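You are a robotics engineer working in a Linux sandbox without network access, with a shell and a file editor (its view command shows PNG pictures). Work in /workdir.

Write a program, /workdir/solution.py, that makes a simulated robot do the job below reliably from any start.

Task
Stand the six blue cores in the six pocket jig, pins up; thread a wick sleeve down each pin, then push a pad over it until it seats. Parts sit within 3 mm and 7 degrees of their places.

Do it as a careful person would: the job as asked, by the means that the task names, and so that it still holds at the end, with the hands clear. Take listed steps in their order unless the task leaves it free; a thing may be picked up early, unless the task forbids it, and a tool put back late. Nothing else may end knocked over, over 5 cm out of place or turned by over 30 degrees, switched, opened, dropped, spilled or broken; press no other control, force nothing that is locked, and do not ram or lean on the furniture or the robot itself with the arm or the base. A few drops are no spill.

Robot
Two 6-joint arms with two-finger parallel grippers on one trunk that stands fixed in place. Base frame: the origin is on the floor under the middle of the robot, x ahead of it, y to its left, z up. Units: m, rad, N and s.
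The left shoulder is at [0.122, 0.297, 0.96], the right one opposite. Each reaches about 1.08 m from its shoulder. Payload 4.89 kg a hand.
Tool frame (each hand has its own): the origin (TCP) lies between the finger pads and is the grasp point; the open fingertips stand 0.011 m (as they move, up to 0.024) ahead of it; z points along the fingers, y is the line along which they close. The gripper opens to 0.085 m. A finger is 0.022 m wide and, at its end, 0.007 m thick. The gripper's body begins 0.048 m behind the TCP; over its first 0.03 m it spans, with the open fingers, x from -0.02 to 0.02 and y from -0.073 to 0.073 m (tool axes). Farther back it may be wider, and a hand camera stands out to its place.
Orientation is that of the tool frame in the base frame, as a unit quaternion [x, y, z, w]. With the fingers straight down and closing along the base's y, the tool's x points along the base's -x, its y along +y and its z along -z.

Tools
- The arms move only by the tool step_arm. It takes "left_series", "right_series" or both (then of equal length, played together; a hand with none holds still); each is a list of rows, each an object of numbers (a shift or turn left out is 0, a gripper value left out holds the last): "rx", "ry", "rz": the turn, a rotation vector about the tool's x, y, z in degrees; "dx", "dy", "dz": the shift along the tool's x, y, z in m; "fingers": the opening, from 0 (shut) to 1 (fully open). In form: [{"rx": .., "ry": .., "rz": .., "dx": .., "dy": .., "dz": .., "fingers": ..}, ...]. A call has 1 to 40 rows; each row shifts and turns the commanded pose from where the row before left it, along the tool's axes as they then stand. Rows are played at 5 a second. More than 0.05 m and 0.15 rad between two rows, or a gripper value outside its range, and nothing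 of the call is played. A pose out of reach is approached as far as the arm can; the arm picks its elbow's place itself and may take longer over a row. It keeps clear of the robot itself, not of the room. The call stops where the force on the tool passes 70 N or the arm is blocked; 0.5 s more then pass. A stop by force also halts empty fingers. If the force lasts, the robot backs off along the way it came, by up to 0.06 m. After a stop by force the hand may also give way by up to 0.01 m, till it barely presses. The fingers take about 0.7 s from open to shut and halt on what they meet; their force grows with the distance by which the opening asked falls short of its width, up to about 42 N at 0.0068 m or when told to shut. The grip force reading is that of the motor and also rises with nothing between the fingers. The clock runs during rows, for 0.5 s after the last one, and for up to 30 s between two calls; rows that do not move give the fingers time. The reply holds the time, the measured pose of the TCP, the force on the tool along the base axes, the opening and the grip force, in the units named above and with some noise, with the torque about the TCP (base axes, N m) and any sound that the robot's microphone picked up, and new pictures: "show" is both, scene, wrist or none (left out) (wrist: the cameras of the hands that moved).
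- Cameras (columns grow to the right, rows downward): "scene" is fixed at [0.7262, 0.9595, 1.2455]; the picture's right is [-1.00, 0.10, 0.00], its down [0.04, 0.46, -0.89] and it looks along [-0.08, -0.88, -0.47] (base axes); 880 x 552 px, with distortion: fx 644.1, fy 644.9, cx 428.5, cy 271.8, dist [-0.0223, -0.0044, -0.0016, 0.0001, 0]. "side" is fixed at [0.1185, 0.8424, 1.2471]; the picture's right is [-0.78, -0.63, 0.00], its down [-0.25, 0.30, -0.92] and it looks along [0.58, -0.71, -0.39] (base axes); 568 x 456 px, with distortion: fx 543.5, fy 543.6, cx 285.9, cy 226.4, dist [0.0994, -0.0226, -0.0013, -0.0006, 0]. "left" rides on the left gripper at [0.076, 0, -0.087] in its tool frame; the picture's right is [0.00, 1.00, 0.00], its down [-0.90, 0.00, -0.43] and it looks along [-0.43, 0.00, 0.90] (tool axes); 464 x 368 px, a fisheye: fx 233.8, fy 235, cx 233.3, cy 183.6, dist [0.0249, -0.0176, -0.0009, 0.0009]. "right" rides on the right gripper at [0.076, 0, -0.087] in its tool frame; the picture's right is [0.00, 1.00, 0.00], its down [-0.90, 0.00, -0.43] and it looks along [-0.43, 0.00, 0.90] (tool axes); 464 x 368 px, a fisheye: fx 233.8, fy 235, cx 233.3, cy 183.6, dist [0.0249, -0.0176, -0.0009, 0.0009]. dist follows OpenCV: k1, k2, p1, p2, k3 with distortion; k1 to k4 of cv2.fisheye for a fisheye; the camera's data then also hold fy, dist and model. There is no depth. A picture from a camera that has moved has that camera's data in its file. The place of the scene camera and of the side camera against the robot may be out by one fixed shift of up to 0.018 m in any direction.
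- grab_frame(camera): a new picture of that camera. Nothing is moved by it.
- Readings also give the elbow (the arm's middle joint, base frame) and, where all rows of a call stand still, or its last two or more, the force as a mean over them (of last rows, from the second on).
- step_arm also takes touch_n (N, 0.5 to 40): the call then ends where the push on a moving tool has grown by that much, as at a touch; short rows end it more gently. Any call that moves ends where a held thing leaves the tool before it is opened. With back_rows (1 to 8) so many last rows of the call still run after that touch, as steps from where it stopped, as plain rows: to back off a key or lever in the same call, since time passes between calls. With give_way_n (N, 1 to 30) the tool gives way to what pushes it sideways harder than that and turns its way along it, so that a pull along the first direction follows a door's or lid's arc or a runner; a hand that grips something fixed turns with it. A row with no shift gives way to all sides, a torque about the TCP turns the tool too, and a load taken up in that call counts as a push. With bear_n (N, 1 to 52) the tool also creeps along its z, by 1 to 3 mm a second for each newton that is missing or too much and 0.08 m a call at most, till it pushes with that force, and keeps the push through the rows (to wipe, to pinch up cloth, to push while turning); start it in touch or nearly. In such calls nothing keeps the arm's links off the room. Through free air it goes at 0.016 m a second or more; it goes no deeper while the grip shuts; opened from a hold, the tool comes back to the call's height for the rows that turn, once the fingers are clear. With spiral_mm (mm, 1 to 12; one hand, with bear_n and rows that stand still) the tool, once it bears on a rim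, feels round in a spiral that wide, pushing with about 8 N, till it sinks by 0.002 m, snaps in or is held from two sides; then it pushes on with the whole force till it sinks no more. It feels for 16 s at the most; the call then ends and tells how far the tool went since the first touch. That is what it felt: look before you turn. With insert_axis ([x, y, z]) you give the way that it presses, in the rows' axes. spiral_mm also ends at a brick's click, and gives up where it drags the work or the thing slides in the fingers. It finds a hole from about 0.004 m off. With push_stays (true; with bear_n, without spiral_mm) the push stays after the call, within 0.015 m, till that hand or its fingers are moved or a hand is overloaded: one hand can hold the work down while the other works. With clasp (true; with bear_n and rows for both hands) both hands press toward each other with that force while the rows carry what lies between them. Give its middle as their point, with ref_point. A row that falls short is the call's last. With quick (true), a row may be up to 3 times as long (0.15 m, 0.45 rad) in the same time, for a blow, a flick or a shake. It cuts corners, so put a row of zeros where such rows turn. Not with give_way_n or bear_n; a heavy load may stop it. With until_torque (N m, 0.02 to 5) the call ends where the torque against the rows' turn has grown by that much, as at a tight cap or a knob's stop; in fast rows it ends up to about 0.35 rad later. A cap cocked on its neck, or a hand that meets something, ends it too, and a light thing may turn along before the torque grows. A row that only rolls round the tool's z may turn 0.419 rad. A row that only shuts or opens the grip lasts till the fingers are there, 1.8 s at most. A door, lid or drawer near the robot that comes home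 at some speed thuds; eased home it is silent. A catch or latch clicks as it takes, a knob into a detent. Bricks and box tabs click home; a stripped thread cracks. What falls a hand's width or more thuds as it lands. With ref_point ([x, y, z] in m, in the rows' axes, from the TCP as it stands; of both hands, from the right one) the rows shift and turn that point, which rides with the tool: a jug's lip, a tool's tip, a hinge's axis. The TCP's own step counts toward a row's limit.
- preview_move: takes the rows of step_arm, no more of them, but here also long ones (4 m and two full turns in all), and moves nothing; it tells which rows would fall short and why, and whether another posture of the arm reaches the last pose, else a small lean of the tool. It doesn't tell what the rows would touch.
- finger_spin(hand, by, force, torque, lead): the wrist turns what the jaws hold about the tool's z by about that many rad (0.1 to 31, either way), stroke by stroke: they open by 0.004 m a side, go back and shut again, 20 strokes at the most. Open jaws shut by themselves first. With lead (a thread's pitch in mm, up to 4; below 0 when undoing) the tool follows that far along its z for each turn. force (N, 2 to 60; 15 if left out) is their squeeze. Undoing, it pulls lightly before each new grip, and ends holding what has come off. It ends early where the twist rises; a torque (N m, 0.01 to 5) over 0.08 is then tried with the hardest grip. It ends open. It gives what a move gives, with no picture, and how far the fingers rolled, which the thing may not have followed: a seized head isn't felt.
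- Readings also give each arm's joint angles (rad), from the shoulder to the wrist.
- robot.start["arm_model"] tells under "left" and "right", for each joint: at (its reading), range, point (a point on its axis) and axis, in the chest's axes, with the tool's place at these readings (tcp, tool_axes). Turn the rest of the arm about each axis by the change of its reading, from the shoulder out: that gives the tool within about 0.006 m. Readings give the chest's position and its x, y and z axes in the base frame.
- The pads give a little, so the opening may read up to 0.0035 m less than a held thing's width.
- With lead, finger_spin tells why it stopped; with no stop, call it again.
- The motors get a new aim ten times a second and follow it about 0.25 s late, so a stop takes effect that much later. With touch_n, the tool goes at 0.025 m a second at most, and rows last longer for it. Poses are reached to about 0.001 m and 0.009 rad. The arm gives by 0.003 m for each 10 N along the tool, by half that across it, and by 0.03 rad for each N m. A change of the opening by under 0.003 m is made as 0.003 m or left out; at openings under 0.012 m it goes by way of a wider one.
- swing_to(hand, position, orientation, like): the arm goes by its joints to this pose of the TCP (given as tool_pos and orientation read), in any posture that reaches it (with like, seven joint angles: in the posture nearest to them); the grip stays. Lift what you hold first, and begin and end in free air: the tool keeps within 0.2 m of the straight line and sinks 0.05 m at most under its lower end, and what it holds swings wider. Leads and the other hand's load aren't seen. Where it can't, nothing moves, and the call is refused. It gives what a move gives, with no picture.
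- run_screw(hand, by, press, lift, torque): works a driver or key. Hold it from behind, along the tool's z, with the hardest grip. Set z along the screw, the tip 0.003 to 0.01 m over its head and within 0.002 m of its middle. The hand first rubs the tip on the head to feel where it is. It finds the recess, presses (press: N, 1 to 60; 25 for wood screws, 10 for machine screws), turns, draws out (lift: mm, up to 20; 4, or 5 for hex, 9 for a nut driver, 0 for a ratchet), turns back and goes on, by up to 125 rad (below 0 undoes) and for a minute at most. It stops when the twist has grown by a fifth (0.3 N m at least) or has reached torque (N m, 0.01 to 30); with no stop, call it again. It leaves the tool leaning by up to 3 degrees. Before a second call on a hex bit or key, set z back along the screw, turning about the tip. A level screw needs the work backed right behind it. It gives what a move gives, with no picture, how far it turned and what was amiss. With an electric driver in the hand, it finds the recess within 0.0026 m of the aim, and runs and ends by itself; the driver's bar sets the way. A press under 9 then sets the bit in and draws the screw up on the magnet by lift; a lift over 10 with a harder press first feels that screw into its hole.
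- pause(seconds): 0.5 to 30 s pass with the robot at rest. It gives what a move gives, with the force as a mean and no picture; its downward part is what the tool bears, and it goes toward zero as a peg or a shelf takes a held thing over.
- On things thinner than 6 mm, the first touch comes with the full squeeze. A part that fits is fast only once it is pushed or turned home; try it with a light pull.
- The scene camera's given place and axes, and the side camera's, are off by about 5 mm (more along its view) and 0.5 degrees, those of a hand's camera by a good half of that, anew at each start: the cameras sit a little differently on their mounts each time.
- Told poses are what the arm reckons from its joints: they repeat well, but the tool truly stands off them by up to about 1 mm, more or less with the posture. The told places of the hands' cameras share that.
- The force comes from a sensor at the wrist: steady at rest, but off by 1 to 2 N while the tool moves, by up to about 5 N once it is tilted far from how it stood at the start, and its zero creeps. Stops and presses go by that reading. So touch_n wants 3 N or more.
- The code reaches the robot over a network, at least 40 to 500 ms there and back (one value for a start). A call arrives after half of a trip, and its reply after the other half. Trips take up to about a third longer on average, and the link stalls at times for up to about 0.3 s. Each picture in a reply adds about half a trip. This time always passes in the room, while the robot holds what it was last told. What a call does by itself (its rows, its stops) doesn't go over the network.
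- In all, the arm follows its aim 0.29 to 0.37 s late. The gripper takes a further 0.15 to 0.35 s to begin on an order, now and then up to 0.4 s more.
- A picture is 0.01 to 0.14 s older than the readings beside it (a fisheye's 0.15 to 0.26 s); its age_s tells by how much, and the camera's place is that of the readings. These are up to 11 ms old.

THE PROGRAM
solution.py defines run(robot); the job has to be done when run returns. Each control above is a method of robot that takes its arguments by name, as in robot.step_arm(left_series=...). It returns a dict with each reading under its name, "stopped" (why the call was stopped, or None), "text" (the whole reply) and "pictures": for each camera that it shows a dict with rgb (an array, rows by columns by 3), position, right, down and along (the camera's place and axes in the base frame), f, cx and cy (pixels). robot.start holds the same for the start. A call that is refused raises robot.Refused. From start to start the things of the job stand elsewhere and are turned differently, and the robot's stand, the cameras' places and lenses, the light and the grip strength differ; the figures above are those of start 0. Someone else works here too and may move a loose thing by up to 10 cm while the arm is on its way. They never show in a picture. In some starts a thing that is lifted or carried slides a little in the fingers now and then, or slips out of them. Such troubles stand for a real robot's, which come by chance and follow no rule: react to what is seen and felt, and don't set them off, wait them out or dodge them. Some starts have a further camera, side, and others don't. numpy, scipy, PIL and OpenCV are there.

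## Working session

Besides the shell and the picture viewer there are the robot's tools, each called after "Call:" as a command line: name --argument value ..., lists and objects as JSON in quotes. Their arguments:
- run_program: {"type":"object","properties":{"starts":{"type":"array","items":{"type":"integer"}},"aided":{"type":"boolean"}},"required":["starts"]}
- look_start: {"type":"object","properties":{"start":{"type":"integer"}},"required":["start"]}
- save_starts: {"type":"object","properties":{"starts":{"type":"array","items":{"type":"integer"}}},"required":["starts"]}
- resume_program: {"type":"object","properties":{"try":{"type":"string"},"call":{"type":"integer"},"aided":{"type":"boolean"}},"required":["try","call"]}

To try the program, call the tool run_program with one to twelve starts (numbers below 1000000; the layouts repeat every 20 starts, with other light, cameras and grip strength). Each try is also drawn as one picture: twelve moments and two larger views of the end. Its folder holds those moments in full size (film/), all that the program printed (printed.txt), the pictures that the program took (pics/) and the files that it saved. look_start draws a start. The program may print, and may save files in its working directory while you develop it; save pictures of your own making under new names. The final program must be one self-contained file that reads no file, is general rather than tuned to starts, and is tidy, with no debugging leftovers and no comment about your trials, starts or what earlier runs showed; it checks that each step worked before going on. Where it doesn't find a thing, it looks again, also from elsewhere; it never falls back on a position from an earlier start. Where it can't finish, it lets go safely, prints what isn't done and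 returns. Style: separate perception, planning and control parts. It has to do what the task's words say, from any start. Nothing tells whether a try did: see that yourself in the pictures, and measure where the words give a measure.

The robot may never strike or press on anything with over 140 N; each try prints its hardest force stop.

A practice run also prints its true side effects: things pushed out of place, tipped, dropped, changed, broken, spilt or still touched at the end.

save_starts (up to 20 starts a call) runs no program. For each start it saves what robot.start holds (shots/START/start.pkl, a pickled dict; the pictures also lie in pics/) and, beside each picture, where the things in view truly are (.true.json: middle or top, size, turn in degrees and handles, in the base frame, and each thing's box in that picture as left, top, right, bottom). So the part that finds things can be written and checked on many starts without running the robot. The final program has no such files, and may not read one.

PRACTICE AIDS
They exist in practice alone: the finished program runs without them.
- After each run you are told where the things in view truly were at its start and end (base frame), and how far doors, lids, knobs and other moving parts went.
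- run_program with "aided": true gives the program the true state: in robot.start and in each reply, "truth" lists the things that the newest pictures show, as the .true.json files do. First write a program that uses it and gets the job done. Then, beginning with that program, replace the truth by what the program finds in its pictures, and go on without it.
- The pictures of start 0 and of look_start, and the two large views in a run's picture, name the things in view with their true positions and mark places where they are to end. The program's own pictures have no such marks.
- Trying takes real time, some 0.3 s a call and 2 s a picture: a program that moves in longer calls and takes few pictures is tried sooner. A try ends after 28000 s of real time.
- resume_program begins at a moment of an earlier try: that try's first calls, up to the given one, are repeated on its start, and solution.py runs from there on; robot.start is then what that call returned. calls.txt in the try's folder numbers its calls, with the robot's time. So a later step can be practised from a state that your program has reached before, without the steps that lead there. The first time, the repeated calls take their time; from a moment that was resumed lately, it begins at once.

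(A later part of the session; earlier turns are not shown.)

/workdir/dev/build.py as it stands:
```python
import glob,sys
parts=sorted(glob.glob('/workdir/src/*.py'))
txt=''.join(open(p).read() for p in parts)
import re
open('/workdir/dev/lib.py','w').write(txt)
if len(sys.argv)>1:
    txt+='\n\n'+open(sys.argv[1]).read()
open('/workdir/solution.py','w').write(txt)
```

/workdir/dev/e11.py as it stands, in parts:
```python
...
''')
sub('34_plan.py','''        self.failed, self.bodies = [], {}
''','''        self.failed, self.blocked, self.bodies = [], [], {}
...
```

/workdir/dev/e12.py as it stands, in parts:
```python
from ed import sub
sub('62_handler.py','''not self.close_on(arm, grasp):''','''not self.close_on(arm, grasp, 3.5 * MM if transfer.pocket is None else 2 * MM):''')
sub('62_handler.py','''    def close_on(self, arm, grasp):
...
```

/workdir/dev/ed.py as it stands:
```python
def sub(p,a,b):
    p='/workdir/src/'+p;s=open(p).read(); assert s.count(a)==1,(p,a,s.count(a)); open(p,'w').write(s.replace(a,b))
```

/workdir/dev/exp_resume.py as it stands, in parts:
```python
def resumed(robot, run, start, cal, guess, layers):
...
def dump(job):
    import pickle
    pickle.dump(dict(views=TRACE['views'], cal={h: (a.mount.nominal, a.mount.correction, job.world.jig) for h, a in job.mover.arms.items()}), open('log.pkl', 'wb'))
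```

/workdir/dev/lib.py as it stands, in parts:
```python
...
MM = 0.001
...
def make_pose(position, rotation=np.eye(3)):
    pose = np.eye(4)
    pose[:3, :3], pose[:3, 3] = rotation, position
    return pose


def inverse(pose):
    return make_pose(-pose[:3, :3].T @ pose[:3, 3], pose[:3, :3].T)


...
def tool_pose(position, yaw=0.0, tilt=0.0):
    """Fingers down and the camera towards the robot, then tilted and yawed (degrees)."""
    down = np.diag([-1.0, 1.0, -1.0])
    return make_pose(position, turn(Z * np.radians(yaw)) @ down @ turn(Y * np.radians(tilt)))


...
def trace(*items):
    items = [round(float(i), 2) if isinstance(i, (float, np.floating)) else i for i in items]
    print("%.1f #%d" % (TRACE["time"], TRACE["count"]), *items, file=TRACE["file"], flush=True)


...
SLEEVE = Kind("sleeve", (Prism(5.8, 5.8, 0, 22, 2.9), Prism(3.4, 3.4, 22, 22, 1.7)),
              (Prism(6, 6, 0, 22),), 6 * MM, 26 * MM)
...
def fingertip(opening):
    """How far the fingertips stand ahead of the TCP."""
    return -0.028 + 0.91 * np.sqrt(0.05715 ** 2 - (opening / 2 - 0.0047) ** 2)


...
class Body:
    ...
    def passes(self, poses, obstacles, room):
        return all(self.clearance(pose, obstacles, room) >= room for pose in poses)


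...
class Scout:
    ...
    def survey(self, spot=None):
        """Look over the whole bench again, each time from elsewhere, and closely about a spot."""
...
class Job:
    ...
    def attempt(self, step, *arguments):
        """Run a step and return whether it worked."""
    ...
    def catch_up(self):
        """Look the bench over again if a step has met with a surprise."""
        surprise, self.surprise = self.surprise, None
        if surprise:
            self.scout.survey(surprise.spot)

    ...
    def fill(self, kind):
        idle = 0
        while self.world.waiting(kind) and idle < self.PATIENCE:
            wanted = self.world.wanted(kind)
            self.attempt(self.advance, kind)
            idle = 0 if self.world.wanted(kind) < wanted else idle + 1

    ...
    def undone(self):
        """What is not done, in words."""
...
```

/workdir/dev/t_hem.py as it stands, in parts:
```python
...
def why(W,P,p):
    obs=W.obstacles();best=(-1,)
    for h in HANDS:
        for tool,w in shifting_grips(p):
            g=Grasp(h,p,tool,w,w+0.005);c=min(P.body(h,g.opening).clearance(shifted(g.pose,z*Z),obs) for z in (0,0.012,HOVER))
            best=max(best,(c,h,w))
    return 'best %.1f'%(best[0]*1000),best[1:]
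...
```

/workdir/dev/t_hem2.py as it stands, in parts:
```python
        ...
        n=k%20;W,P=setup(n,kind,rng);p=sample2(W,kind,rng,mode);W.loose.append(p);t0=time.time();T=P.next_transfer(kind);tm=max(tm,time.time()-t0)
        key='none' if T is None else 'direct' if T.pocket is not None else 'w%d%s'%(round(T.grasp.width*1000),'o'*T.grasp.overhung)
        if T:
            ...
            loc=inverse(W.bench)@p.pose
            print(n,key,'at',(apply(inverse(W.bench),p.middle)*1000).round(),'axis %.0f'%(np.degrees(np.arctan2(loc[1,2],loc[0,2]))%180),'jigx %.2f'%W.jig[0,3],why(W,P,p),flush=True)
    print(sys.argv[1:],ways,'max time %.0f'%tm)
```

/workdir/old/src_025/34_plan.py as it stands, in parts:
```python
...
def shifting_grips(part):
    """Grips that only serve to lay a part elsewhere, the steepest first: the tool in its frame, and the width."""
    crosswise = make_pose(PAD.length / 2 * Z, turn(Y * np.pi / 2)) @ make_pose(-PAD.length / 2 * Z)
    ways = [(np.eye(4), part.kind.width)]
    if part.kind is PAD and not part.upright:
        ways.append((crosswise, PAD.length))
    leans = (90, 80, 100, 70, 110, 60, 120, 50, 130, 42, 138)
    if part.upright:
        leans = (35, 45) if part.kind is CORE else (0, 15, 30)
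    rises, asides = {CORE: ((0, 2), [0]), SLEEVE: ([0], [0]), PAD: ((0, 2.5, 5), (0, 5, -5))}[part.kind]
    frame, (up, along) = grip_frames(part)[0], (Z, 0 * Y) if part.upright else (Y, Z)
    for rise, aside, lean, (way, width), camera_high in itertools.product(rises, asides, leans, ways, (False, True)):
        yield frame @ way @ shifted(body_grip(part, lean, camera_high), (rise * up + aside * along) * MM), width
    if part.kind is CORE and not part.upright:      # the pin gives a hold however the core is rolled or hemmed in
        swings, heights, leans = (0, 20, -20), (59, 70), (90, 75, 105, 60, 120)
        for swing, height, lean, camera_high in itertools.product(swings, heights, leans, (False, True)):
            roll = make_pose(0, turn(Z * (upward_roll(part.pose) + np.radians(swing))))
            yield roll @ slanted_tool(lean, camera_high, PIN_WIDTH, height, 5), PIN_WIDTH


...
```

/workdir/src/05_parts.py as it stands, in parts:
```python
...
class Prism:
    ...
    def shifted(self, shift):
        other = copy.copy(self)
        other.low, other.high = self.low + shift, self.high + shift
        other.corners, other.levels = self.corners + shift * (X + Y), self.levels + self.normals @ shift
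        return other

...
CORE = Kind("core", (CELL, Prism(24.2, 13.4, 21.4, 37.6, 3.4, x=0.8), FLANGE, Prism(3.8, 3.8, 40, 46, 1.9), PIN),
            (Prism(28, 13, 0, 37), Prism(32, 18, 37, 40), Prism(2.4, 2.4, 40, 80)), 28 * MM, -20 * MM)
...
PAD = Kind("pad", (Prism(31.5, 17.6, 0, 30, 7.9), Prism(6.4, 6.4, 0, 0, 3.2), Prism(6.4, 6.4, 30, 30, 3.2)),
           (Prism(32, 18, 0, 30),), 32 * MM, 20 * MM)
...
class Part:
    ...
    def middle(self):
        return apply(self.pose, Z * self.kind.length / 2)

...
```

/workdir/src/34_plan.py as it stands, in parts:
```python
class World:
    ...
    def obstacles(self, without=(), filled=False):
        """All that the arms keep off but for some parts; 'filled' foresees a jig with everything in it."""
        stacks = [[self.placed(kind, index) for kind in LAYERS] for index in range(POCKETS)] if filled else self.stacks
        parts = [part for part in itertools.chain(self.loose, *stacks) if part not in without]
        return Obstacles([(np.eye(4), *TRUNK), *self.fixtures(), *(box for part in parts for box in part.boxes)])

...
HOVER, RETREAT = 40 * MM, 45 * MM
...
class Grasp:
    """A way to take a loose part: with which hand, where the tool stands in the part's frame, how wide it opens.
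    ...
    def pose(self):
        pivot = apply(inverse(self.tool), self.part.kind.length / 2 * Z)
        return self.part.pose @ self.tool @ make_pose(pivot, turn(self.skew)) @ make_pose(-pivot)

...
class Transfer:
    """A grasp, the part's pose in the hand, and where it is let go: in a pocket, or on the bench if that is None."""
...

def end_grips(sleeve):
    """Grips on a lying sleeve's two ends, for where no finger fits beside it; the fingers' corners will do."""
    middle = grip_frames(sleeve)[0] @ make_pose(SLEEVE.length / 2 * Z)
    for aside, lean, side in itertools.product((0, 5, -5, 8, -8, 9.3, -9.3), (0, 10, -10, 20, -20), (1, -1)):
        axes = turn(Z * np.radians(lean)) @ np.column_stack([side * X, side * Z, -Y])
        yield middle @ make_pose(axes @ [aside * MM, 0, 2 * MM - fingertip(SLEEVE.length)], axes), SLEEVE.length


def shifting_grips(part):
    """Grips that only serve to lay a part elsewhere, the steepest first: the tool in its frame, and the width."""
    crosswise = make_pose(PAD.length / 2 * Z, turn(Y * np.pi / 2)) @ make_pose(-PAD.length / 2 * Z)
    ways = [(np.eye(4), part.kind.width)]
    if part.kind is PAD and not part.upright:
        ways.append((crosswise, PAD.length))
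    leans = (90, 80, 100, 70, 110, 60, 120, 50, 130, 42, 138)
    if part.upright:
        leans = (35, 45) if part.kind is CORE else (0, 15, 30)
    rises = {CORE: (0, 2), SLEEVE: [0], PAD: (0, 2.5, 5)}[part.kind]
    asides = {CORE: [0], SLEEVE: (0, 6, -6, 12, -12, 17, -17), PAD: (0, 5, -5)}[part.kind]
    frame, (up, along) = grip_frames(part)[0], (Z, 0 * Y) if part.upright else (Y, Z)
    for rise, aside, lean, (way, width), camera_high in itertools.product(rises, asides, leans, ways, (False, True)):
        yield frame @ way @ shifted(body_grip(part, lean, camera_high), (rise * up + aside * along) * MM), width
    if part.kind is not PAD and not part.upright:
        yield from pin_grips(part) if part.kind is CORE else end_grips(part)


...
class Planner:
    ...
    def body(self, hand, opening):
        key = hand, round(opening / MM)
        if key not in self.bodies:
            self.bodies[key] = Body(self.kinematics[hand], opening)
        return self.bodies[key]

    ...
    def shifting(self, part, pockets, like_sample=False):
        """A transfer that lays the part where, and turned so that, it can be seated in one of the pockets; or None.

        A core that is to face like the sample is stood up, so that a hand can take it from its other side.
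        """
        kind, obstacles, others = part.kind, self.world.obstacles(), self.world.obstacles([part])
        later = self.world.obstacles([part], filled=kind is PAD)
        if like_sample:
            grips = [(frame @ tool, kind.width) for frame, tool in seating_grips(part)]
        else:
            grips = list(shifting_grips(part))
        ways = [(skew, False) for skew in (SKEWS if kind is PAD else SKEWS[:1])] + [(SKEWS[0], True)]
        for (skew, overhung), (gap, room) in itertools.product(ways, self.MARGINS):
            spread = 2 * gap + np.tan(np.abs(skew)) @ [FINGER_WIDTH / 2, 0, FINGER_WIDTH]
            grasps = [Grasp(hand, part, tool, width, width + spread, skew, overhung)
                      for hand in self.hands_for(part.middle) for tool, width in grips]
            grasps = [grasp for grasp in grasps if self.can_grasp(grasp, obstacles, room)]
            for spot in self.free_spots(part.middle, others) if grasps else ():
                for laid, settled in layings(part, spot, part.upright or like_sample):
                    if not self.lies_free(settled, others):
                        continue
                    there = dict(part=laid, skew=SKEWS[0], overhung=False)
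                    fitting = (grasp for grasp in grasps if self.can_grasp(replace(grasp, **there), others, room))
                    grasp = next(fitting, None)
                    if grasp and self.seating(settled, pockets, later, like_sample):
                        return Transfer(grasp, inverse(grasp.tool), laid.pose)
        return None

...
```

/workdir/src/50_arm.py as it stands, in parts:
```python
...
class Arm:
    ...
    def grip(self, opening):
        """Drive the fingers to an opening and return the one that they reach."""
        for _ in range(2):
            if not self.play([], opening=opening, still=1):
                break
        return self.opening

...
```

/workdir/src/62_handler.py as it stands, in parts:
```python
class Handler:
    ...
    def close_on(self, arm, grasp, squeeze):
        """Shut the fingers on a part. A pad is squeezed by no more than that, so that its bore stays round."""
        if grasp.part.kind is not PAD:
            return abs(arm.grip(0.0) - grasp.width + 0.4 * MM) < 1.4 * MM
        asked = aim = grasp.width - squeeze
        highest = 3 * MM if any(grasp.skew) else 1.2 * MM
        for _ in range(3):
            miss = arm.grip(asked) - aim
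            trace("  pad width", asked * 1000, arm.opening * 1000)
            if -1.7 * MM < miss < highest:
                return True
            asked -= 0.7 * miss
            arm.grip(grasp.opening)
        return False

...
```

```bash
cd /workdir/dev; cat > /tmp/e2.py <<'EOF'
from ed import sub
import re
src=open('/workdir/src/34_plan.py').read()
a=src.index('def end_grips'); b=src.index('def shifting_grips')
sub('34_plan.py',src[a:b],'''def pinch_grips(sleeve, jig):
    """Grips on a lying sleeve from any side, for where the fingers do not fit along it; their corners will do.

    The closing jaws turn the sleeve until it lies along them, or else hold it by its ends.
    """
    stances = [(0, aside) for aside in (0, 5, -5, 8, -8)]
    stances += [(side * lean, side * 9.3) for lean in (0, 10, 20, 30, 40, 45) for side in (1, -1)]
    for along, (lean, aside), yaw in itertools.product((0, 5, -5, 8, -8), stances, range(0, 360, 15)):
        axes = jig[:3, :3] @ tool_pose(0, yaw, lean)[:3, :3]
        sine = abs(axes[:, 1] @ sleeve.pose[:3, 2])
        if along == 0 or sine < 0.75:
            width = SLEEVE.length * sine + SLEEVE.width * np.sqrt(1 - sine ** 2)
            point = sleeve.middle + along * MM * sleeve.pose[:3, 2]
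            tool = make_pose(point + axes @ [aside * MM, 0, 2 * MM - fingertip(width)], axes)
            yield inverse(sleeve.pose) @ tool, width


''')
sub('34_plan.py','''def shifting_grips(part):''','''def shifting_grips(part, jig):''')
sub('34_plan.py','''else end_grips(part)''','''else pinch_grips(part, jig)''')
sub('34_plan.py','''grips = list(shifting_grips(part))''','''grips = list(shifting_grips(part, self.world.jig))''')
EOF
PYTHONPATH=. python3 /tmp/e2.py; python3 build.py exp_r620.py; sed -i 's/shifting_grips(p)/shifting_grips(p,W.jig)/' t_hem.py; python3 - <<'EOF'
from lib import *
for lean in (20,-20):
    a=tool_pose(0,0,lean)[:3,:3]; print(lean, a@[1,0,0], a@[0,0,1])
EOF
```

```text
20 [-0.94  0.    0.34] [-0.34  0.   -0.94]
-20 [-0.94  0.   -0.34] [ 0.34  0.   -0.94]
```

```bash
cd /workdir; sed -i "s/'w%d%s'%(round(T.grasp.width\*1000),'o'\*T.grasp.overhung)/'w%d%s'%(round(T.grasp.width*250)*4,'o'*T.grasp.overhung)/; s/,why(W,P,p),flush/,flush/" dev/t_hem2.py; (timeout 570 python3 dev/t_hem2.py s cab 40 > /tmp/h1.txt 2>&1 &  timeout 570 python3 dev/t_hem2.py s near 80 > /tmp/h2.txt 2>&1; wait); cat /tmp/h1.txt /tmp/h2.txt
```

```text
2 none at [ -32. -180.    3.] axis 18 jigx 0.74
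4 none at [  -1. -194.    3.] axis 163 jigx 0.79
9 none at [ -29. -189.    3.] axis 150 jigx 0.89
12 none at [ 178. -204.    3.] axis 4 jigx 0.74
0 none at [   8. -195.    3.] axis 117 jigx 0.84
1 none at [  -9. -185.    3.] axis 152 jigx 0.79
9 none at [  19. -199.    3.] axis 40 jigx 0.89
14 none at [  76. -198.    3.] axis 167 jigx 0.74
18 none at [  50. -194.    3.] axis 8 jigx 0.84
['s', 'cab', '40'] {'w24': 4, 'w8': 10, 'none': 9, 'w24o': 5, 'w20o': 4, 'direct': 3, 'w20': 3, 'w16o': 1, 'w16': 1} max time 8
6 none at [-69. -62.   3.] axis 38 jigx 0.89
7 none at [-101.  -43.    3.] axis 22 jigx 0.84
['s', 'near', '80'] {'w20': 23, 'w24': 22, 'direct': 19, 'w8': 7, 'w16': 6, 'none': 2, 'w12': 1} max time 10
```

```bash
cd /workdir/dev; cat > /tmp/e3.py <<'EOF'
from ed import sub
sub('62_handler.py','''        if grasp.part.kind is not PAD:
            return abs(arm.grip(0.0) - grasp.width + 0.4 * MM) < 1.4 * MM
''','''        if grasp.part.kind is not PAD:
            return min(grasp.width, grasp.part.kind.width) - 1.8 * MM < arm.grip(0.0) < grasp.width + MM
''')
EOF
PYTHONPATH=. python3 /tmp/e3.py; cat exp_resume.py > exp_pinch.py; cat >> exp_pinch.py <<'EOF'

def run(robot):
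    import traceback
    job = resumed(robot, '029_start620', 620, ((4, 5, 7, 8), (17, 19, 20)), [0.84, 0.16, 0.786], [2, 2, 2, 1, 2, 2])
    W, P, H = job.world, job.planner, job.handler
    try:
        job.scout.survey(np.array([1.0, 0.267, 0.763]))
        for _ in range(4):
            job.attempt(job.advance, SLEEVE)
            if W.parts(SLEEVE) and W.parts(SLEEVE)[0].middle[0] < 0.9: break
        home = W.parts(SLEEVE)[0].middle.copy()
        tests = [(phi, lean, aside, along) for lean, aside, along in ((0, 0, 0), (0, 8, 0), (20, 9.3, 0), (40, 9.3, 0)) for phi in (20, 40, 55, 70, 82)]
        tests += [(phi, lean, 9.3, along) for lean in (0, 40) for along in (5, -5, 8, -8) for phi in (20, 45)]
        for phi, lean, aside, along in tests:
            for _ in range(3):
                job.catch_up()
                s = W.parts(SLEEVE)[0]
                s.inspected = False
                if job.attempt(job.inspect, s, 'left'): break
            obs, found = W.obstacles(), None
            base = np.degrees(np.arctan2(s.pose[1, 2], s.pose[0, 2]))
            yaws = sorted((((base + sg * phi + k * 180) + 180) % 360 - 180 for sg in (1, -1) for k in (0, 1)), key=abs)
            for yaw, side in itertools.product(yaws, (-1, 1)):
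                axes = tool_pose(0, yaw, side * lean)[:3, :3]
                sine = abs(axes[:, 1] @ s.pose[:3, 2])
                width = SLEEVE.length * sine + SLEEVE.width * np.sqrt(1 - sine ** 2)
                ax = s.pose[:3, 2] * np.sign(s.pose[:3, 2] @ axes[:, 0] * side)
                tool = make_pose(s.middle + along * MM * ax + axes @ [side * aside * MM, 0, 2 * MM - fingertip(width)], axes)
                g = Grasp('left', s, inverse(s.pose) @ tool, width, width + 7 * MM)
                if P.body('left', g.opening).passes([g.pose, shifted(g.pose, HOVER * Z)], obs, 0.3 * MM):
                    found = g; break
            trace('TEST', phi, lean, aside, along, found is not None)
            if found:
                ok = job.attempt(H.transfer, Transfer(g, inverse(g.tool), shifted(s.pose, (home - s.middle) * [1, 1, 0])))
                trace('RESULT', ok)
        job.fill(SLEEVE)
        print(list(job.undone()))
    except Exception:
        print(traceback.format_exc()[-900:])
    dump(job)
EOF
python3 build.py exp_pinch.py
```

```text
(no output)
```

Call:
resume_program --try "029_start620" --call 287 --aided true

```text
start 620: the program ran to its end; ended at 1413 s after 164 calls; force stops 0; side effects: none; picture: runs/033_start620/film.png
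truly, at the start (base frame, m): blue core middle [0.725, 0.467, 0.773], turned 110.0 degrees; blue core middle [0.74, 0.413, 0.773], turned 106.0 degrees; blue core middle [0.756, 0.359, 0.773], turned 100.0 degrees; blue core middle [0.816, 0.493, 0.773], turned -75.0 degrees; blue core middle [0.831, 0.439, 0.773], turned -80.0 degrees; blue core middle [0.847, 0.385, 0.773], turned -72.0 degrees; bored pad middle [0.751, 0.014, 0.769], turned -89.0 degrees; bored pad middle [0.681, -0.107, 0.769], turned -91.0 degrees; bored pad middle [0.76, -0.051, 0.769], turned 137.0 degrees; bored pad middle [0.801, -0.196, 0.769], turned 148.0 degrees; bored pad middle [0.701, -0.039, 0.769], turned 87.0 degrees; bored pad middle [0.826, -0.036, 0.769], turned 32.0 degrees; shallow core tray middle [0.786, 0.426, 0.767], turned -74.0 degrees; sample stand middle [0.845, -0.104, 0.806], turned -90.0 degrees
truly, at the end (base frame, m): blue core middle [0.84, 0.232, 0.806], turned -90.0 degrees; long wick sleeve middle [0.84, 0.135, 0.823], turned -81.0 degrees; blue core middle [0.84, 0.136, 0.806], turned -90.0 degrees; long wick sleeve middle [0.84, 0.088, 0.823], turned -77.0 degrees; blue core middle [0.84, 0.04, 0.806], turned -90.0 degrees; long wick sleeve middle [0.84, 0.039, 0.823], turned -79.0 degrees; blue core middle [0.84, 0.28, 0.806], turned -90.0 degrees; long wick sleeve middle [0.84, 0.28, 0.823], turned -82.0 degrees; blue core middle [0.84, 0.184, 0.806], turned -90.0 degrees; long wick sleeve middle [0.84, 0.232, 0.823], turned -79.0 degrees; blue core middle [0.84, 0.088, 0.806], turned -90.0 degrees; long wick sleeve middle [0.84, 0.184, 0.823], turned 105.0 degrees; bored pad middle [0.681, -0.107, 0.769], turned -91.0 degrees; bored pad middle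 [0.801, -0.196, 0.769], turned 148.0 degrees; wick holder middle [0.719, 0.169, 0.766], turned -83.0 degrees; reject bin middle [1.01, 0.0, 0.802], turned -90.0 degrees
Setback: the fingers did not get a good hold of a sleeve.
Setback: the fingers did not get a good hold of a sleeve.
['pocket 1 has no pad', 'pocket 2 has no pad', 'pocket 3 has no pad', 'pocket 4 has no pad', 'pocket 5 has no pad', 'pocket 6 has no pad']
```

```bash
cd /workdir; cut -c1-170 runs/033_start620/trace.txt | grep -v "spot \|racked\|stock pad\|confirm\|holder" | head -40;  grep -c "TEST.*False" runs/033_start620/trace.txt; grep "TEST\|RESULT\|held\|SETB" runs/033_start620/trace.txt | cut -c1-140 | grep -v "TEST.*False"
```

```text
0.0 #0 calibrate 822 [1.99 0.84 1.26] [-0.02 -0.12  0.15] [839.73 159.6  786.22] 90.01 shift 0.59
0.0 #0 calibrate 615 [1.79 1.12 1.97] [-0.2  -0.12  0.23] [839.51 160.86 786.39] 89.99 shift 0.44
1001.0 #15   inspect sleeve True 3 0.73 T:[-0.2  0.7 -0.2] yaw -91/90 tilt 90/90 [0.73 0.73 0.57 1.29]
1001.0 #15 stock sleeve [ 107.09 -192.54    2.88]
1001.0 #15 transfer sleeve left None [ 107.09 -192.54    2.88] tool z [ 0.5  -0.   -0.87] x [-0.87  0.   -0.5 ] 6.0 11.0 [0. 0. 0.] False
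1010.2 #17   down [0.14 0.71 0.78]
1014.2 #20 SETBACK the fingers did not get a good hold of a sleeve
1023.4 #23   inspect sleeve True 3 0.74 T:[-0.2  0.8 -0.2] yaw -91/89 tilt 90/90 [0.74 0.74 1.16 0.98]
1023.4 #23 transfer sleeve left None [ 106.92 -192.56    2.88] tool z [ 0.64 -0.01 -0.77] x [-0.77  0.01 -0.64] 6.0 11.0 [0. 0. 0.] False
1032.7 #25   down [0.62 0.18 0.38]
1036.5 #28 SETBACK the fingers did not get a good hold of a sleeve
1048.8 #31   inspect sleeve True 3 0.66 T:[-0.2  0.5 -0.2] yaw -91/90 tilt 90/90 [0.66 0.66 1.7  0.9 ]
1056.6 #34   inspect sleeve True 3 0.73 T:[-0.2  0.8 -0.2] yaw -91/89 tilt 90/90 [0.73 0.73 1.83 1.16]
1056.6 #34 TEST 20 0 0 0 False
1064.1 #37   inspect sleeve True 3 0.73 T:[-0.2  1.  -0.2] yaw -91/89 tilt 90/90 [0.73 0.73 1.15 1.18]
1064.1 #37 TEST 40 0 0 0 False
1071.7 #40   inspect sleeve True 3 0.74 T:[-0.2  1.  -0.2] yaw -91/89 tilt 90/90 [0.74 0.74 0.6  0.62]
1071.7 #40 TEST 55 0 0 0 False
1079.2 #43   inspect sleeve True 3 0.72 T:[ 0.   1.  -0.2] yaw -91/88 tilt 90/90 [0.72 0.72 1.81 0.9 ]
1079.2 #43 TEST 70 0 0 0 False
1086.7 #46   inspect sleeve True 3 0.73 T:[ 0.   1.  -0.2] yaw -91/87 tilt 90/90 [0.73 0.73 1.51 0.89]
1086.7 #46 TEST 82 0 0 0 False
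1094.1 #49   inspect sleeve True 3 0.75 T:[-0.1  0.8 -0.2] yaw -91/89 tilt 90/90 [0.75 0.75 1.84 1.03]
1094.1 #49 TEST 20 0 8 0 False
1101.7 #52   inspect sleeve True 3 0.74 T:[-0.1  1.  -0.2] yaw -91/89 tilt 90/90 [0.74 0.74 0.47 1.19]
1101.7 #52 TEST 40 0 8 0 False
1109.2 #55   inspect sleeve True 3 0.77 T:[-0.3  1.  -0.2] yaw -91/87 tilt 90/90 [0.77 0.77 2.08 1.54]
1109.2 #55 TEST 55 0 8 0 False
1116.8 #58   inspect sleeve True 3 0.72 T:[-0.2  0.9 -0.2] yaw -91/89 tilt 90/90 [0.72 0.72 1.9  1.4 ]
1116.8 #58 TEST 70 0 8 0 False
1124.3 #61   inspect sleeve True 3 0.74 T:[-0.2  0.8 -0.2] yaw -91/90 tilt 90/90 [0.74 0.74 1.65 1.21]
1124.3 #61 TEST 82 0 8 0 False
1131.9 #64   inspect sleeve True 3 0.73 T:[-0.4  0.8 -0.2] yaw -91/89 tilt 90/90 [0.73 0.73 0.64 0.91]
1131.9 #64 TEST 20 20 9.3 0 False
1139.5 #67   inspect sleeve True 3 0.75 T:[-0.1  0.9 -0.2] yaw -91/89 tilt 90/90 [0.75 0.75 0.88 1.22]
1139.5 #67 TEST 40 20 9.3 0 False
1147.0 #70   inspect sleeve True 3 0.71 T:[-0.2  0.9 -0.2] yaw -91/89 tilt 90/90 [0.71 0.71 1.35 0.91]
1147.0 #70 TEST 55 20 9.3 0 False
1154.5 #73   inspect sleeve True 3 0.76 T:[-0.2  0.8 -0.2] yaw -91/90 tilt 90/90 [0.76 0.76 1.44 0.84]
1154.5 #73 TEST 70 20 9.3 0 False
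36
1014.2 #20 SETBACK the fingers did not get a good hold of a sleeve
1036.5 #28 SETBACK the fingers did not get a good hold of a sleeve
1339.2 #144   held [0.36 0.69 2.49 0.  ] [-0.03 -0.04  2.49] 4.8 T:[-2.5  0.1  1.4] yaw -90/90 tilt 90/90
1403.6 #160   held [0.72 0.75 0.54 0.  ] [ 0.15 -0.01  0.11] 5.6 T:[ 0.6 -1.5 -0.7] yaw 106/90 tilt 178/0
```

```bash
cd /workdir; cut -c1-190 runs/033_start620/trace.txt | tail -22; sed -n '16,20p;24,28p;138,148p' runs/033_start620/moves.txt | cut -c1-170
```

```text
1298.2 #130   inspect sleeve True 3 0.78 T:[-0.2  1.  -0.2] yaw -91/90 tilt 90/90 [0.78 0.78 1.46 0.89]
1298.2 #130 TEST 20 40 9.3 8 False
1305.8 #133   inspect sleeve True 3 0.73 T:[-0.1  1.1 -0.2] yaw -91/90 tilt 90/90 [0.73 0.73 2.24 0.93]
1305.8 #133 TEST 45 40 9.3 8 False
1313.3 #136   inspect sleeve True 3 0.73 T:[ 0.   1.1 -0.2] yaw -91/90 tilt 90/90 [0.73 0.73 0.15 0.85]
1313.3 #136 TEST 20 40 9.3 -8 False
1320.8 #139   inspect sleeve True 3 0.77 T:[-0.2  0.9 -0.2] yaw -91/89 tilt 90/90 [0.77 0.77 1.14 1.36]
1320.8 #139 TEST 45 40 9.3 -8 False
1320.8 #139 transfer sleeve left None [ 106.84 -192.53    2.88] tool z [ 0.64 -0.01 -0.77] x [-0.77  0.01 -0.64] 6.0 11.0 [0. 0. 0.] True
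1328.0 #140   confirm 0.72 [0.14 0.22 0.28] T:[-0.3  0.7 -0.5] yaw -91/89 tilt 90/90
1332.0 #141   down [-0.5 -0.2  0.7]
1339.2 #144   held [0.36 0.69 2.49 0.  ] [-0.03 -0.04  2.49] 4.8 T:[-2.5  0.1  1.4] yaw -90/90 tilt 90/90
1343.0 #145   laid 0.79
1375.2 #153   inspect sleeve True 3 0.54 T:[ 1.1 -1.  -0.2] yaw -91/90 tilt 90/90 [0.54 0.54 0.96 1.41]
1375.2 #153 transfer sleeve right 3 [111.82  72.76   2.88] tool z [ 0.71 -0.   -0.71] x [ 0.71 -0.    0.71] 6.0 11.0 [0. 0. 0.] False
1390.4 #156   confirm 0.73 [-0.15 -0.65 -0.03] T:[ 1.3 -0.4 -0.1] yaw -91/90 tilt 90/90
1394.1 #157   down [-0.39 -0.24 -0.49]
1403.6 #160   held [0.72 0.75 0.54 0.  ] [ 0.15 -0.01  0.11] 5.6 T:[ 0.6 -1.5 -0.7] yaw 106/90 tilt 178/0
1403.6 #160   jig 0.53 [-0.18  0.67  0.13]
1403.6 #160   pin 0.61 [-0.13  0.88  0.13]
1407.9 #161   insert [-0.05 -0.84 -0.12] [0.2, -0.9, -0.2] 5.6
1413.0 #164   seated sleeve 3 0.87 [0. 0. 0.] T:[ 0.4 -0.2 -0.3] yaw 105/90 tilt 180/0
16 1006.2 left 11 [11.0] {'show': 'wrist'} [1005.3  267.3  827.3] [-0.2, -0.4, -0.4] 0.0109 0.1  []
17 1010.2 left 16 [] {'touch_n': 6} [1006.1  268.2  788.6] [0.3, -1.7, 0.3] 0.0109 0.0  []
18 1011.5 left 1 [0.0] {} [1006.1  268.2  788.6] [0.1, -1.3, 0.3] 0.0 19.6  []
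19 1012.9 left 1 [11.0] {} [1006.1  268.2  788.6] [0.3, -1.2, 0.2] 0.0109 0.0  []
20 1014.2 left 3 [] {} [1006.2  268.2  827.7] [0.1, -1.3, -0.2] 0.0109 0.0  []
24 1028.7 left 11 [11.0] {'show': 'wrist'} [1002.3  267.7  826.4] [0.5, -1.6, 0.0] 0.0109 0.0  []
25 1032.7 left 16 [] {'touch_n': 6} [1003.6  267.7  787. ] [0.8, -1.7, 1.2] 0.0109 0.0  []
26 1033.9 left 1 [0.0] {} [1003.5  267.7  786.9] [0.0, -1.6, 0.8] 0.0 20.0  []
27 1035.2 left 1 [11.0] {} [1003.5  267.7  786.9] [-0.1, -1.3, 0.8] 0.0109 0.1  []
28 1036.5 left 3 [] {} [1003.6  267.9  826.4] [0.3, -1.4, -0.1] 0.0109 0.0  []
138 1318.7 left 6 [] {'show': 'wrist'} [974.8 267.3 898. ] [-0.1, -0.7, 0.0] 0.0109 0.1  []
139 1320.8 left 6 [] {'show': 'wrist'} [981.5 294.  898.2] [0.3, 0.0, 0.6] 0.0109 0.0  []
140 1328.0 left 11 [11.0] {'show': 'wrist'} [994.6 267.5 817.1] [0.7, -1.6, 0.5] 0.0109 0.0  []
141 1332.0 left 16 [] {'touch_n': 6} [1019.6  267.2  787.6] [0.2, -1.5, 0.0] 0.0109 0.1  []
142 1333.2 left 1 [0.0] {} [1019.6  267.2  787.7] [0.6, -1.6, 0.7] 0.0048 21.3  []
143 1334.7 left 4 [] {} [994.1 267.  818.1] [1.0, -1.6, -0.1] 0.0048 20.9  []
144 1339.2 left 18 [] {'show': 'wrist'} [757.2 269.9 826.7] [0.2, -1.3, 0.7] 0.0048 21.1  []
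145 1343.0 left 15 [] {'touch_n': 4} [755.5 270.9 790.1] [0.5, -1.0, -0.2] 0.0048 20.7  []
146 1344.2 left 1 [11.0] {} [755.5 271.  790.1] [-0.1, -0.5, 0.1] 0.0109 0.1  []
147 1345.5 left 3 [] {} [755.3 271.1 830. ] [0.8, -1.2, -0.5] 0.0109 0.1  []
148 1349.8 left 15 [] {} [ 447.4  617.7 1049.6] [0.5, 1.2, -0.2] 0.0109 0.1  []
```

```bash
cd /workdir/dev; cat > /tmp/e4.py <<'EOF'
from ed import sub
sub('34_plan.py','''    rises = {CORE: (0, 2), SLEEVE: [0], PAD: (0, 2.5, 5)}[part.kind]
    asides = {CORE: [0], SLEEVE: (0, 6, -6, 12, -12, 17, -17), PAD: (0, 5, -5)}[part.kind]
''','''    rises, asides = {CORE: ((0, 2), [0]), SLEEVE: ([0], [0]), PAD: ((0, 2.5, 5), (0, 5, -5))}[part.kind]
''')
EOF
PYTHONPATH=. python3 /tmp/e4.py; sed -i 's/for _ in range(4):/for _ in range(8):/' exp_pinch.py; python3 build.py exp_pinch.py
```

```text
(no output)
```

Call:
resume_program --try "029_start620" --call 287 --aided true

```text
start 620: the program ran to its end; ended at 1210 s after 75 calls; force stops 0; side effects: none; picture: runs/034_start620/film.png
truly, at the start (base frame, m): blue core middle [0.725, 0.467, 0.773], turned 110.0 degrees; blue core middle [0.74, 0.413, 0.773], turned 106.0 degrees; blue core middle [0.756, 0.359, 0.773], turned 100.0 degrees; blue core middle [0.816, 0.493, 0.773], turned -75.0 degrees; blue core middle [0.831, 0.439, 0.773], turned -80.0 degrees; blue core middle [0.847, 0.385, 0.773], turned -72.0 degrees; bored pad middle [0.751, 0.014, 0.769], turned -89.0 degrees; bored pad middle [0.681, -0.107, 0.769], turned -91.0 degrees; bored pad middle [0.76, -0.051, 0.769], turned 137.0 degrees; bored pad middle [0.801, -0.196, 0.769], turned 148.0 degrees; bored pad middle [0.701, -0.039, 0.769], turned 87.0 degrees; bored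 pad middle [0.826, -0.036, 0.769], turned 32.0 degrees; shallow core tray middle [0.786, 0.426, 0.767], turned -74.0 degrees; sample stand middle [0.845, -0.104, 0.806], turned -90.0 degrees
truly, at the end (base frame, m): blue core middle [0.84, 0.232, 0.806], turned -90.0 degrees; long wick sleeve middle [0.84, 0.135, 0.823], turned -81.0 degrees; blue core middle [0.84, 0.136, 0.806], turned -90.0 degrees; long wick sleeve middle [0.84, 0.088, 0.823], turned -77.0 degrees; blue core middle [0.84, 0.04, 0.806], turned -90.0 degrees; long wick sleeve middle [0.84, 0.039, 0.823], turned -79.0 degrees; blue core middle [0.84, 0.28, 0.806], turned -90.0 degrees; long wick sleeve middle [0.84, 0.28, 0.823], turned -82.0 degrees; blue core middle [0.84, 0.184, 0.806], turned -90.0 degrees; long wick sleeve middle [0.84, 0.232, 0.823], turned -79.0 degrees; blue core middle [0.84, 0.088, 0.806], turned -90.0 degrees; long wick sleeve middle [0.84, 0.184, 0.823], turned 156.0 degrees; bored pad middle [0.751, 0.014, 0.769], turned -89.0 degrees; bored pad middle [0.681, -0.107, 0.769], turned -91.0 degrees; bored pad middle [0.76, -0.051, 0.769], turned 137.0 degrees; bored pad middle [0.801, -0.196, 0.769], turned 148.0 degrees
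truly, parts that move: belt stop key slides from 0 (shut) to 5 (open) mm: -0 at the start, -0 to -0 on the way, -0 at the end; emergency stop slides from 0 (shut) to 9 (open) mm: -0 at the start, -0 to -0 on the way, -0 at the end; middle third parts cabinet drawer slides from 0 (shut) to 125 (open) mm: 0 at the start, 0 to 0 on the way, 0 at the end; top third parts cabinet drawer slides from 0 (shut) to 125 (open) mm: 0 at the start, 0 to 0 on the way, 0 at the end; bottom third parts cabinet drawer slides from 0 (shut) to 125 (open) mm: 0 at the start, 0 to 0 on the way, 0 at the end
Setback: a sleeve has slipped out of the left hand.
Setback: no sleeve is within reach.
Setback: no sleeve is within reach.
Setback: no sleeve is within reach.
Setback: no sleeve is within reach.
Setback: no sleeve is within reach.
Traceback (most recent call last):
  File "solution.py", line 2270, in run
    home = W.parts(SLEEVE)[0].middle.copy()
           ~~~~~~~~~~~~~~~^^^
IndexError: list index out of range
```

```bash
cd /workdir; cut -c1-190 runs/034_start620/trace.txt | grep -v "spot \|racked\|stock pad\|holder" | head -40; sed -n '15,26p' runs/034_start620/moves.txt | cut -c1-200; ls runs/034_start620/pics | grep png | sed -n '/^35/p;/^36/p' | tr '\n' ' '
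```

```text
0.0 #0 calibrate 822 [1.99 0.84 1.26] [-0.02 -0.12  0.15] [839.73 159.6  786.22] 90.01 shift 0.59
0.0 #0 calibrate 615 [1.79 1.12 1.97] [-0.2  -0.12  0.23] [839.51 160.86 786.39] 89.99 shift 0.44
982.5 #11 stock sleeve [ 106.95 -192.35    2.88]
1004.5 #15   inspect sleeve True 3 0.75 T:[-0.3  0.7 -0.2] yaw -91/89 tilt 90/90 [0.75 0.75 1.18 1.2 ]
1004.5 #15 transfer sleeve left None [ 107.07 -192.63    2.88] tool z [ 0.64 -0.01 -0.77] x [-0.77  0.02 -0.64] 6.0 11.0 [0. 0. 0.] True
1011.2 #16   confirm 0.7 [0.07 0.07 0.13] T:[-0.3  0.6 -0.3] yaw -91/89 tilt 90/90
1015.2 #17   down [ 0.78  0.28 -0.25]
1017.9 #19 SETBACK a sleeve has slipped out of the left hand
1068.0 #34   inspect sleeve True 3 0.73 T:[-0.2 -0.  -0.2] yaw -96/83 tilt 90/90 [0.73 0.73 1.7  1.22]
1068.0 #34 stock sleeve [ 108.82 -174.56    2.88]
1068.0 #34 transfer sleeve left 3 [ 108.82 -174.56    2.88] tool z [ 0.64 -0.08 -0.77] x [-0.76  0.09 -0.64] 6.0 11.0 [0. 0. 0.] False
1071.9 #35   confirm 0.71 [ 0.13 -0.4   0.28] T:[-0.3  0.3 -0.5] yaw -96/83 tilt 90/90
1075.8 #36   down [ 1.29  0.15 -0.2 ]
1085.9 #39   held [0.39 0.51 1.79 0.  ] [-0.17  0.03 -0.09] 5.1 T:[ 1.6 -0.1  1. ] yaw 155/110 tilt 180/0
1085.9 #39   jig 0.55 [ 0.13 -0.71 -0.26]
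1085.9 #39   pin 0.58 [ 0.13 -0.68 -0.26]
1090.3 #40   insert [ 0.17 -0.38 -0.01] [1.6, -2.8, -0.1] 5.1
1099.9 #43   seated sleeve 3 0.88 [0. 0. 0.] T:[ 0.4 -0.2 -0.3] yaw 156/90 tilt 180/0
1099.9 #43 SETBACK no sleeve is within reach
1125.1 #51 SETBACK no sleeve is within reach
1151.8 #59 SETBACK no sleeve is within reach
1181.4 #67 SETBACK no sleeve is within reach
1209.5 #75 SETBACK no sleeve is within reach
15 1004.5 left 6 [] {'show': 'wrist'} [981.2 294.7 897.6] [-0.3, -0.9, 0.7] 0.016 0.0  []
16 1011.2 left 10 [11.0] {'show': 'wrist'} [994.2 267.9 817.4] [1.3, -1.0, 0.8] 0.0109 0.1  []
17 1015.2 left 16 [] {'touch_n': 6} [1020.9  267.9  786.5] [0.2, -1.9, 0.6] 0.0109 0.0  []
18 1016.5 left 1 [0.0] {} [1020.9  268.   786.4] [0.4, -1.9, 0.5] 0.0051 21.8  []
19 1017.9 left 4 [] {} [994.9 268.9 816.3] [0.4, -1.8, -0.5] 0.0 18.9 stopped in row 4 (left hand): the held thing left the tool; the comman []
20 1020.8 left 10 [] {'show': 'wrist'} [968.5 255.3 866.7] [0.6, -0.9, -1.1] 0.0 19.3  []
21 1022.9 left 6 [] {'show': 'wrist'} [965.1 269.  867.1] [0.6, -1.9, -0.3] 0.0 19.3  []
22 1025.0 left 6 [] {'show': 'wrist'} [969.7 282.7 866.5] [-0.2, -0.4, 0.8] 0.0 19.5  []
23 1029.1 left 16 [] {'show': 'wrist'} [793.5 111.1 925.8] [0.4, 0.7, 0.9] 0.0 20.2  []
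24 1031.4 left 7 [] {'show': 'wrist'} [792.  291.7 925.2] [0.7, 0.5, -0.3] 0.0 19.0  []
25 1033.7 left 7 [] {'show': 'wrist'} [792.3 471.7 925.5] [0.3, 0.7, -0.2] 0.0 19.1  []
26 1035.8 left 6 [] {'show': 'wrist'} [903.4 431.7 924.4] [0.2, 0.9, -0.3] 0.0 18.9  []
351_left.png 353_left.png 354_left.png 355_left.png 359_left.png 360_left.png 361_left.png 362_left.png 363_left.png 364_left.png 365_left.png 367_right.png 368_right.png 369_right.png 
```

```bash
cd /workdir/dev; python3 - <<'EOF'
s=open('exp_pinch.py').read()
s=s.replace("resumed(robot, '029_start620', 620, ((4, 5, 7, 8), (17, 19, 20)), [0.84, 0.16, 0.786], [2, 2, 2, 1, 2, 2])","resumed(robot, '026_start522', 522, ((4, 6, 7, 9), (18, 20, 21, 23)), [0.74, 0.06, 0.786], [1, 2, 2, 2, 2, 2])")
s=s.replace("[1.0, 0.267, 0.763]","[0.702, 0.043, 0.763]")
s=s.replace('''            job.attempt(job.advance, SLEEVE)
            if W.parts(SLEEVE) and W.parts(SLEEVE)[0].middle[0] < 0.9: break
''','''            job.catch_up()
            s = W.parts(SLEEVE)[0]
            if not s.inspected: job.attempt(job.inspect, s)
            elif job.attempt(H.transfer, P.shifting(s, range(6))): break
''')
open('exp_pinch.py','w').write(s)
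EOF
python3 build.py exp_pinch.py
```

```text
(no output)
```

Call:
resume_program --try "026_start522" --call 270 --aided true

```text
start 522: the program ran to its end; ended at 2275 s after 396 calls; force stops 1, the hardest at 70 N; side effects: none; picture: runs/035_start522/film.png
truly, at the start (base frame, m): blue core middle [0.612, 0.421, 0.773], turned 100.0 degrees; blue core middle [0.617, 0.365, 0.773], turned 96.0 degrees; blue core middle [0.623, 0.309, 0.773], turned 89.0 degrees; blue core middle [0.706, 0.43, 0.773], turned -86.0 degrees; blue core middle [0.712, 0.374, 0.773], turned -91.0 degrees; blue core middle [0.717, 0.318, 0.773], turned -82.0 degrees; long wick sleeve middle [0.676, -0.12, 0.776], turned -85.0 degrees; bored pad middle [0.672, -0.381, 0.769], turned -167.0 degrees; bored pad middle [0.623, 0.188, 0.769], turned 167.0 degrees; bored pad middle [0.591, 0.131, 0.769], turned 52.0 degrees; bored pad middle [0.679, 0.192, 0.769], turned -48.0 degrees; bored pad middle [0.865, 0.072, 0.769], turned 136.0 degrees; bored pad middle [0.572, -0.229, 0.769], turned 51.0 degrees; wick holder middle [0.668, -0.035, 0.766], turned -85.0 degrees; sample stand middle [0.745, -0.204, 0.806], turned -90.0 degrees; shallow core tray middle [0.664, 0.369, 0.767], turned -85.0 degrees
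truly, at the end (base frame, m): blue core middle [0.74, 0.132, 0.806], turned -90.0 degrees; long wick sleeve middle [0.741, 0.18, 0.823], turned -81.0 degrees; blue core middle [0.74, 0.036, 0.806], turned -90.0 degrees; long wick sleeve middle [0.74, -0.06, 0.823], turned 135.0 degrees; blue core middle [0.74, -0.06, 0.806], turned -90.0 degrees; long wick sleeve middle [0.74, 0.132, 0.823], turned -82.0 degrees; blue core middle [0.74, 0.083, 0.806], turned -90.0 degrees; long wick sleeve middle [0.74, 0.084, 0.823], turned -83.0 degrees; blue core middle [0.74, -0.013, 0.806], turned -90.0 degrees; long wick sleeve middle [0.74, 0.036, 0.823], turned -76.0 degrees; blue core middle [0.74, 0.18, 0.806], turned -90.0 degrees; long wick sleeve middle [0.74, -0.013, 0.823], turned -108.0 degrees; bored pad middle [0.672, -0.381, 0.769], turned -167.0 degrees; bored pad middle [0.623, 0.188, 0.769], turned 167.0 degrees; bored pad middle [0.591, 0.131, 0.769], turned 52.0 degrees; bored pad middle [0.679, 0.192, 0.769], turned -48.0 degrees
truly, parts that move: belt stop key slides from 0 (shut) to 5 (open) mm: -0 at the start, -0 to -0 on the way, -0 at the end; counter zero key slides from 0 (shut) to 5 (open) mm: -0 at the start, -0 to -0 on the way, -0 at the end; emergency stop slides from 0 (shut) to 9 (open) mm: -0 at the start, -0 to -0 on the way, -0 at the end
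Setback: the fingers did not get a good hold of a sleeve.
Setback: a sleeve is not where it was seen.
Setback: a sleeve seems to have moved.
Setback: the fingers did not get a good hold of a sleeve.
Setback: the fingers did not get a good hold of a sleeve.
Setback: the fingers did not get a good hold of a sleeve.
Setback: the fingers did not get a good hold of a sleeve.
Setback: a sleeve seems to have moved.
Setback: the fingers did not get a good hold of a sleeve.
Setback: the fingers did not get a good hold of a sleeve.
Setback: the fingers did not get a good hold of a sleeve.
['pocket 1 has no pad', 'pocket 2 has no pad', 'pocket 3 has no pad', 'pocket 4 has no pad', 'pocket 5 has no pad', 'pocket 6 has no pad']
```

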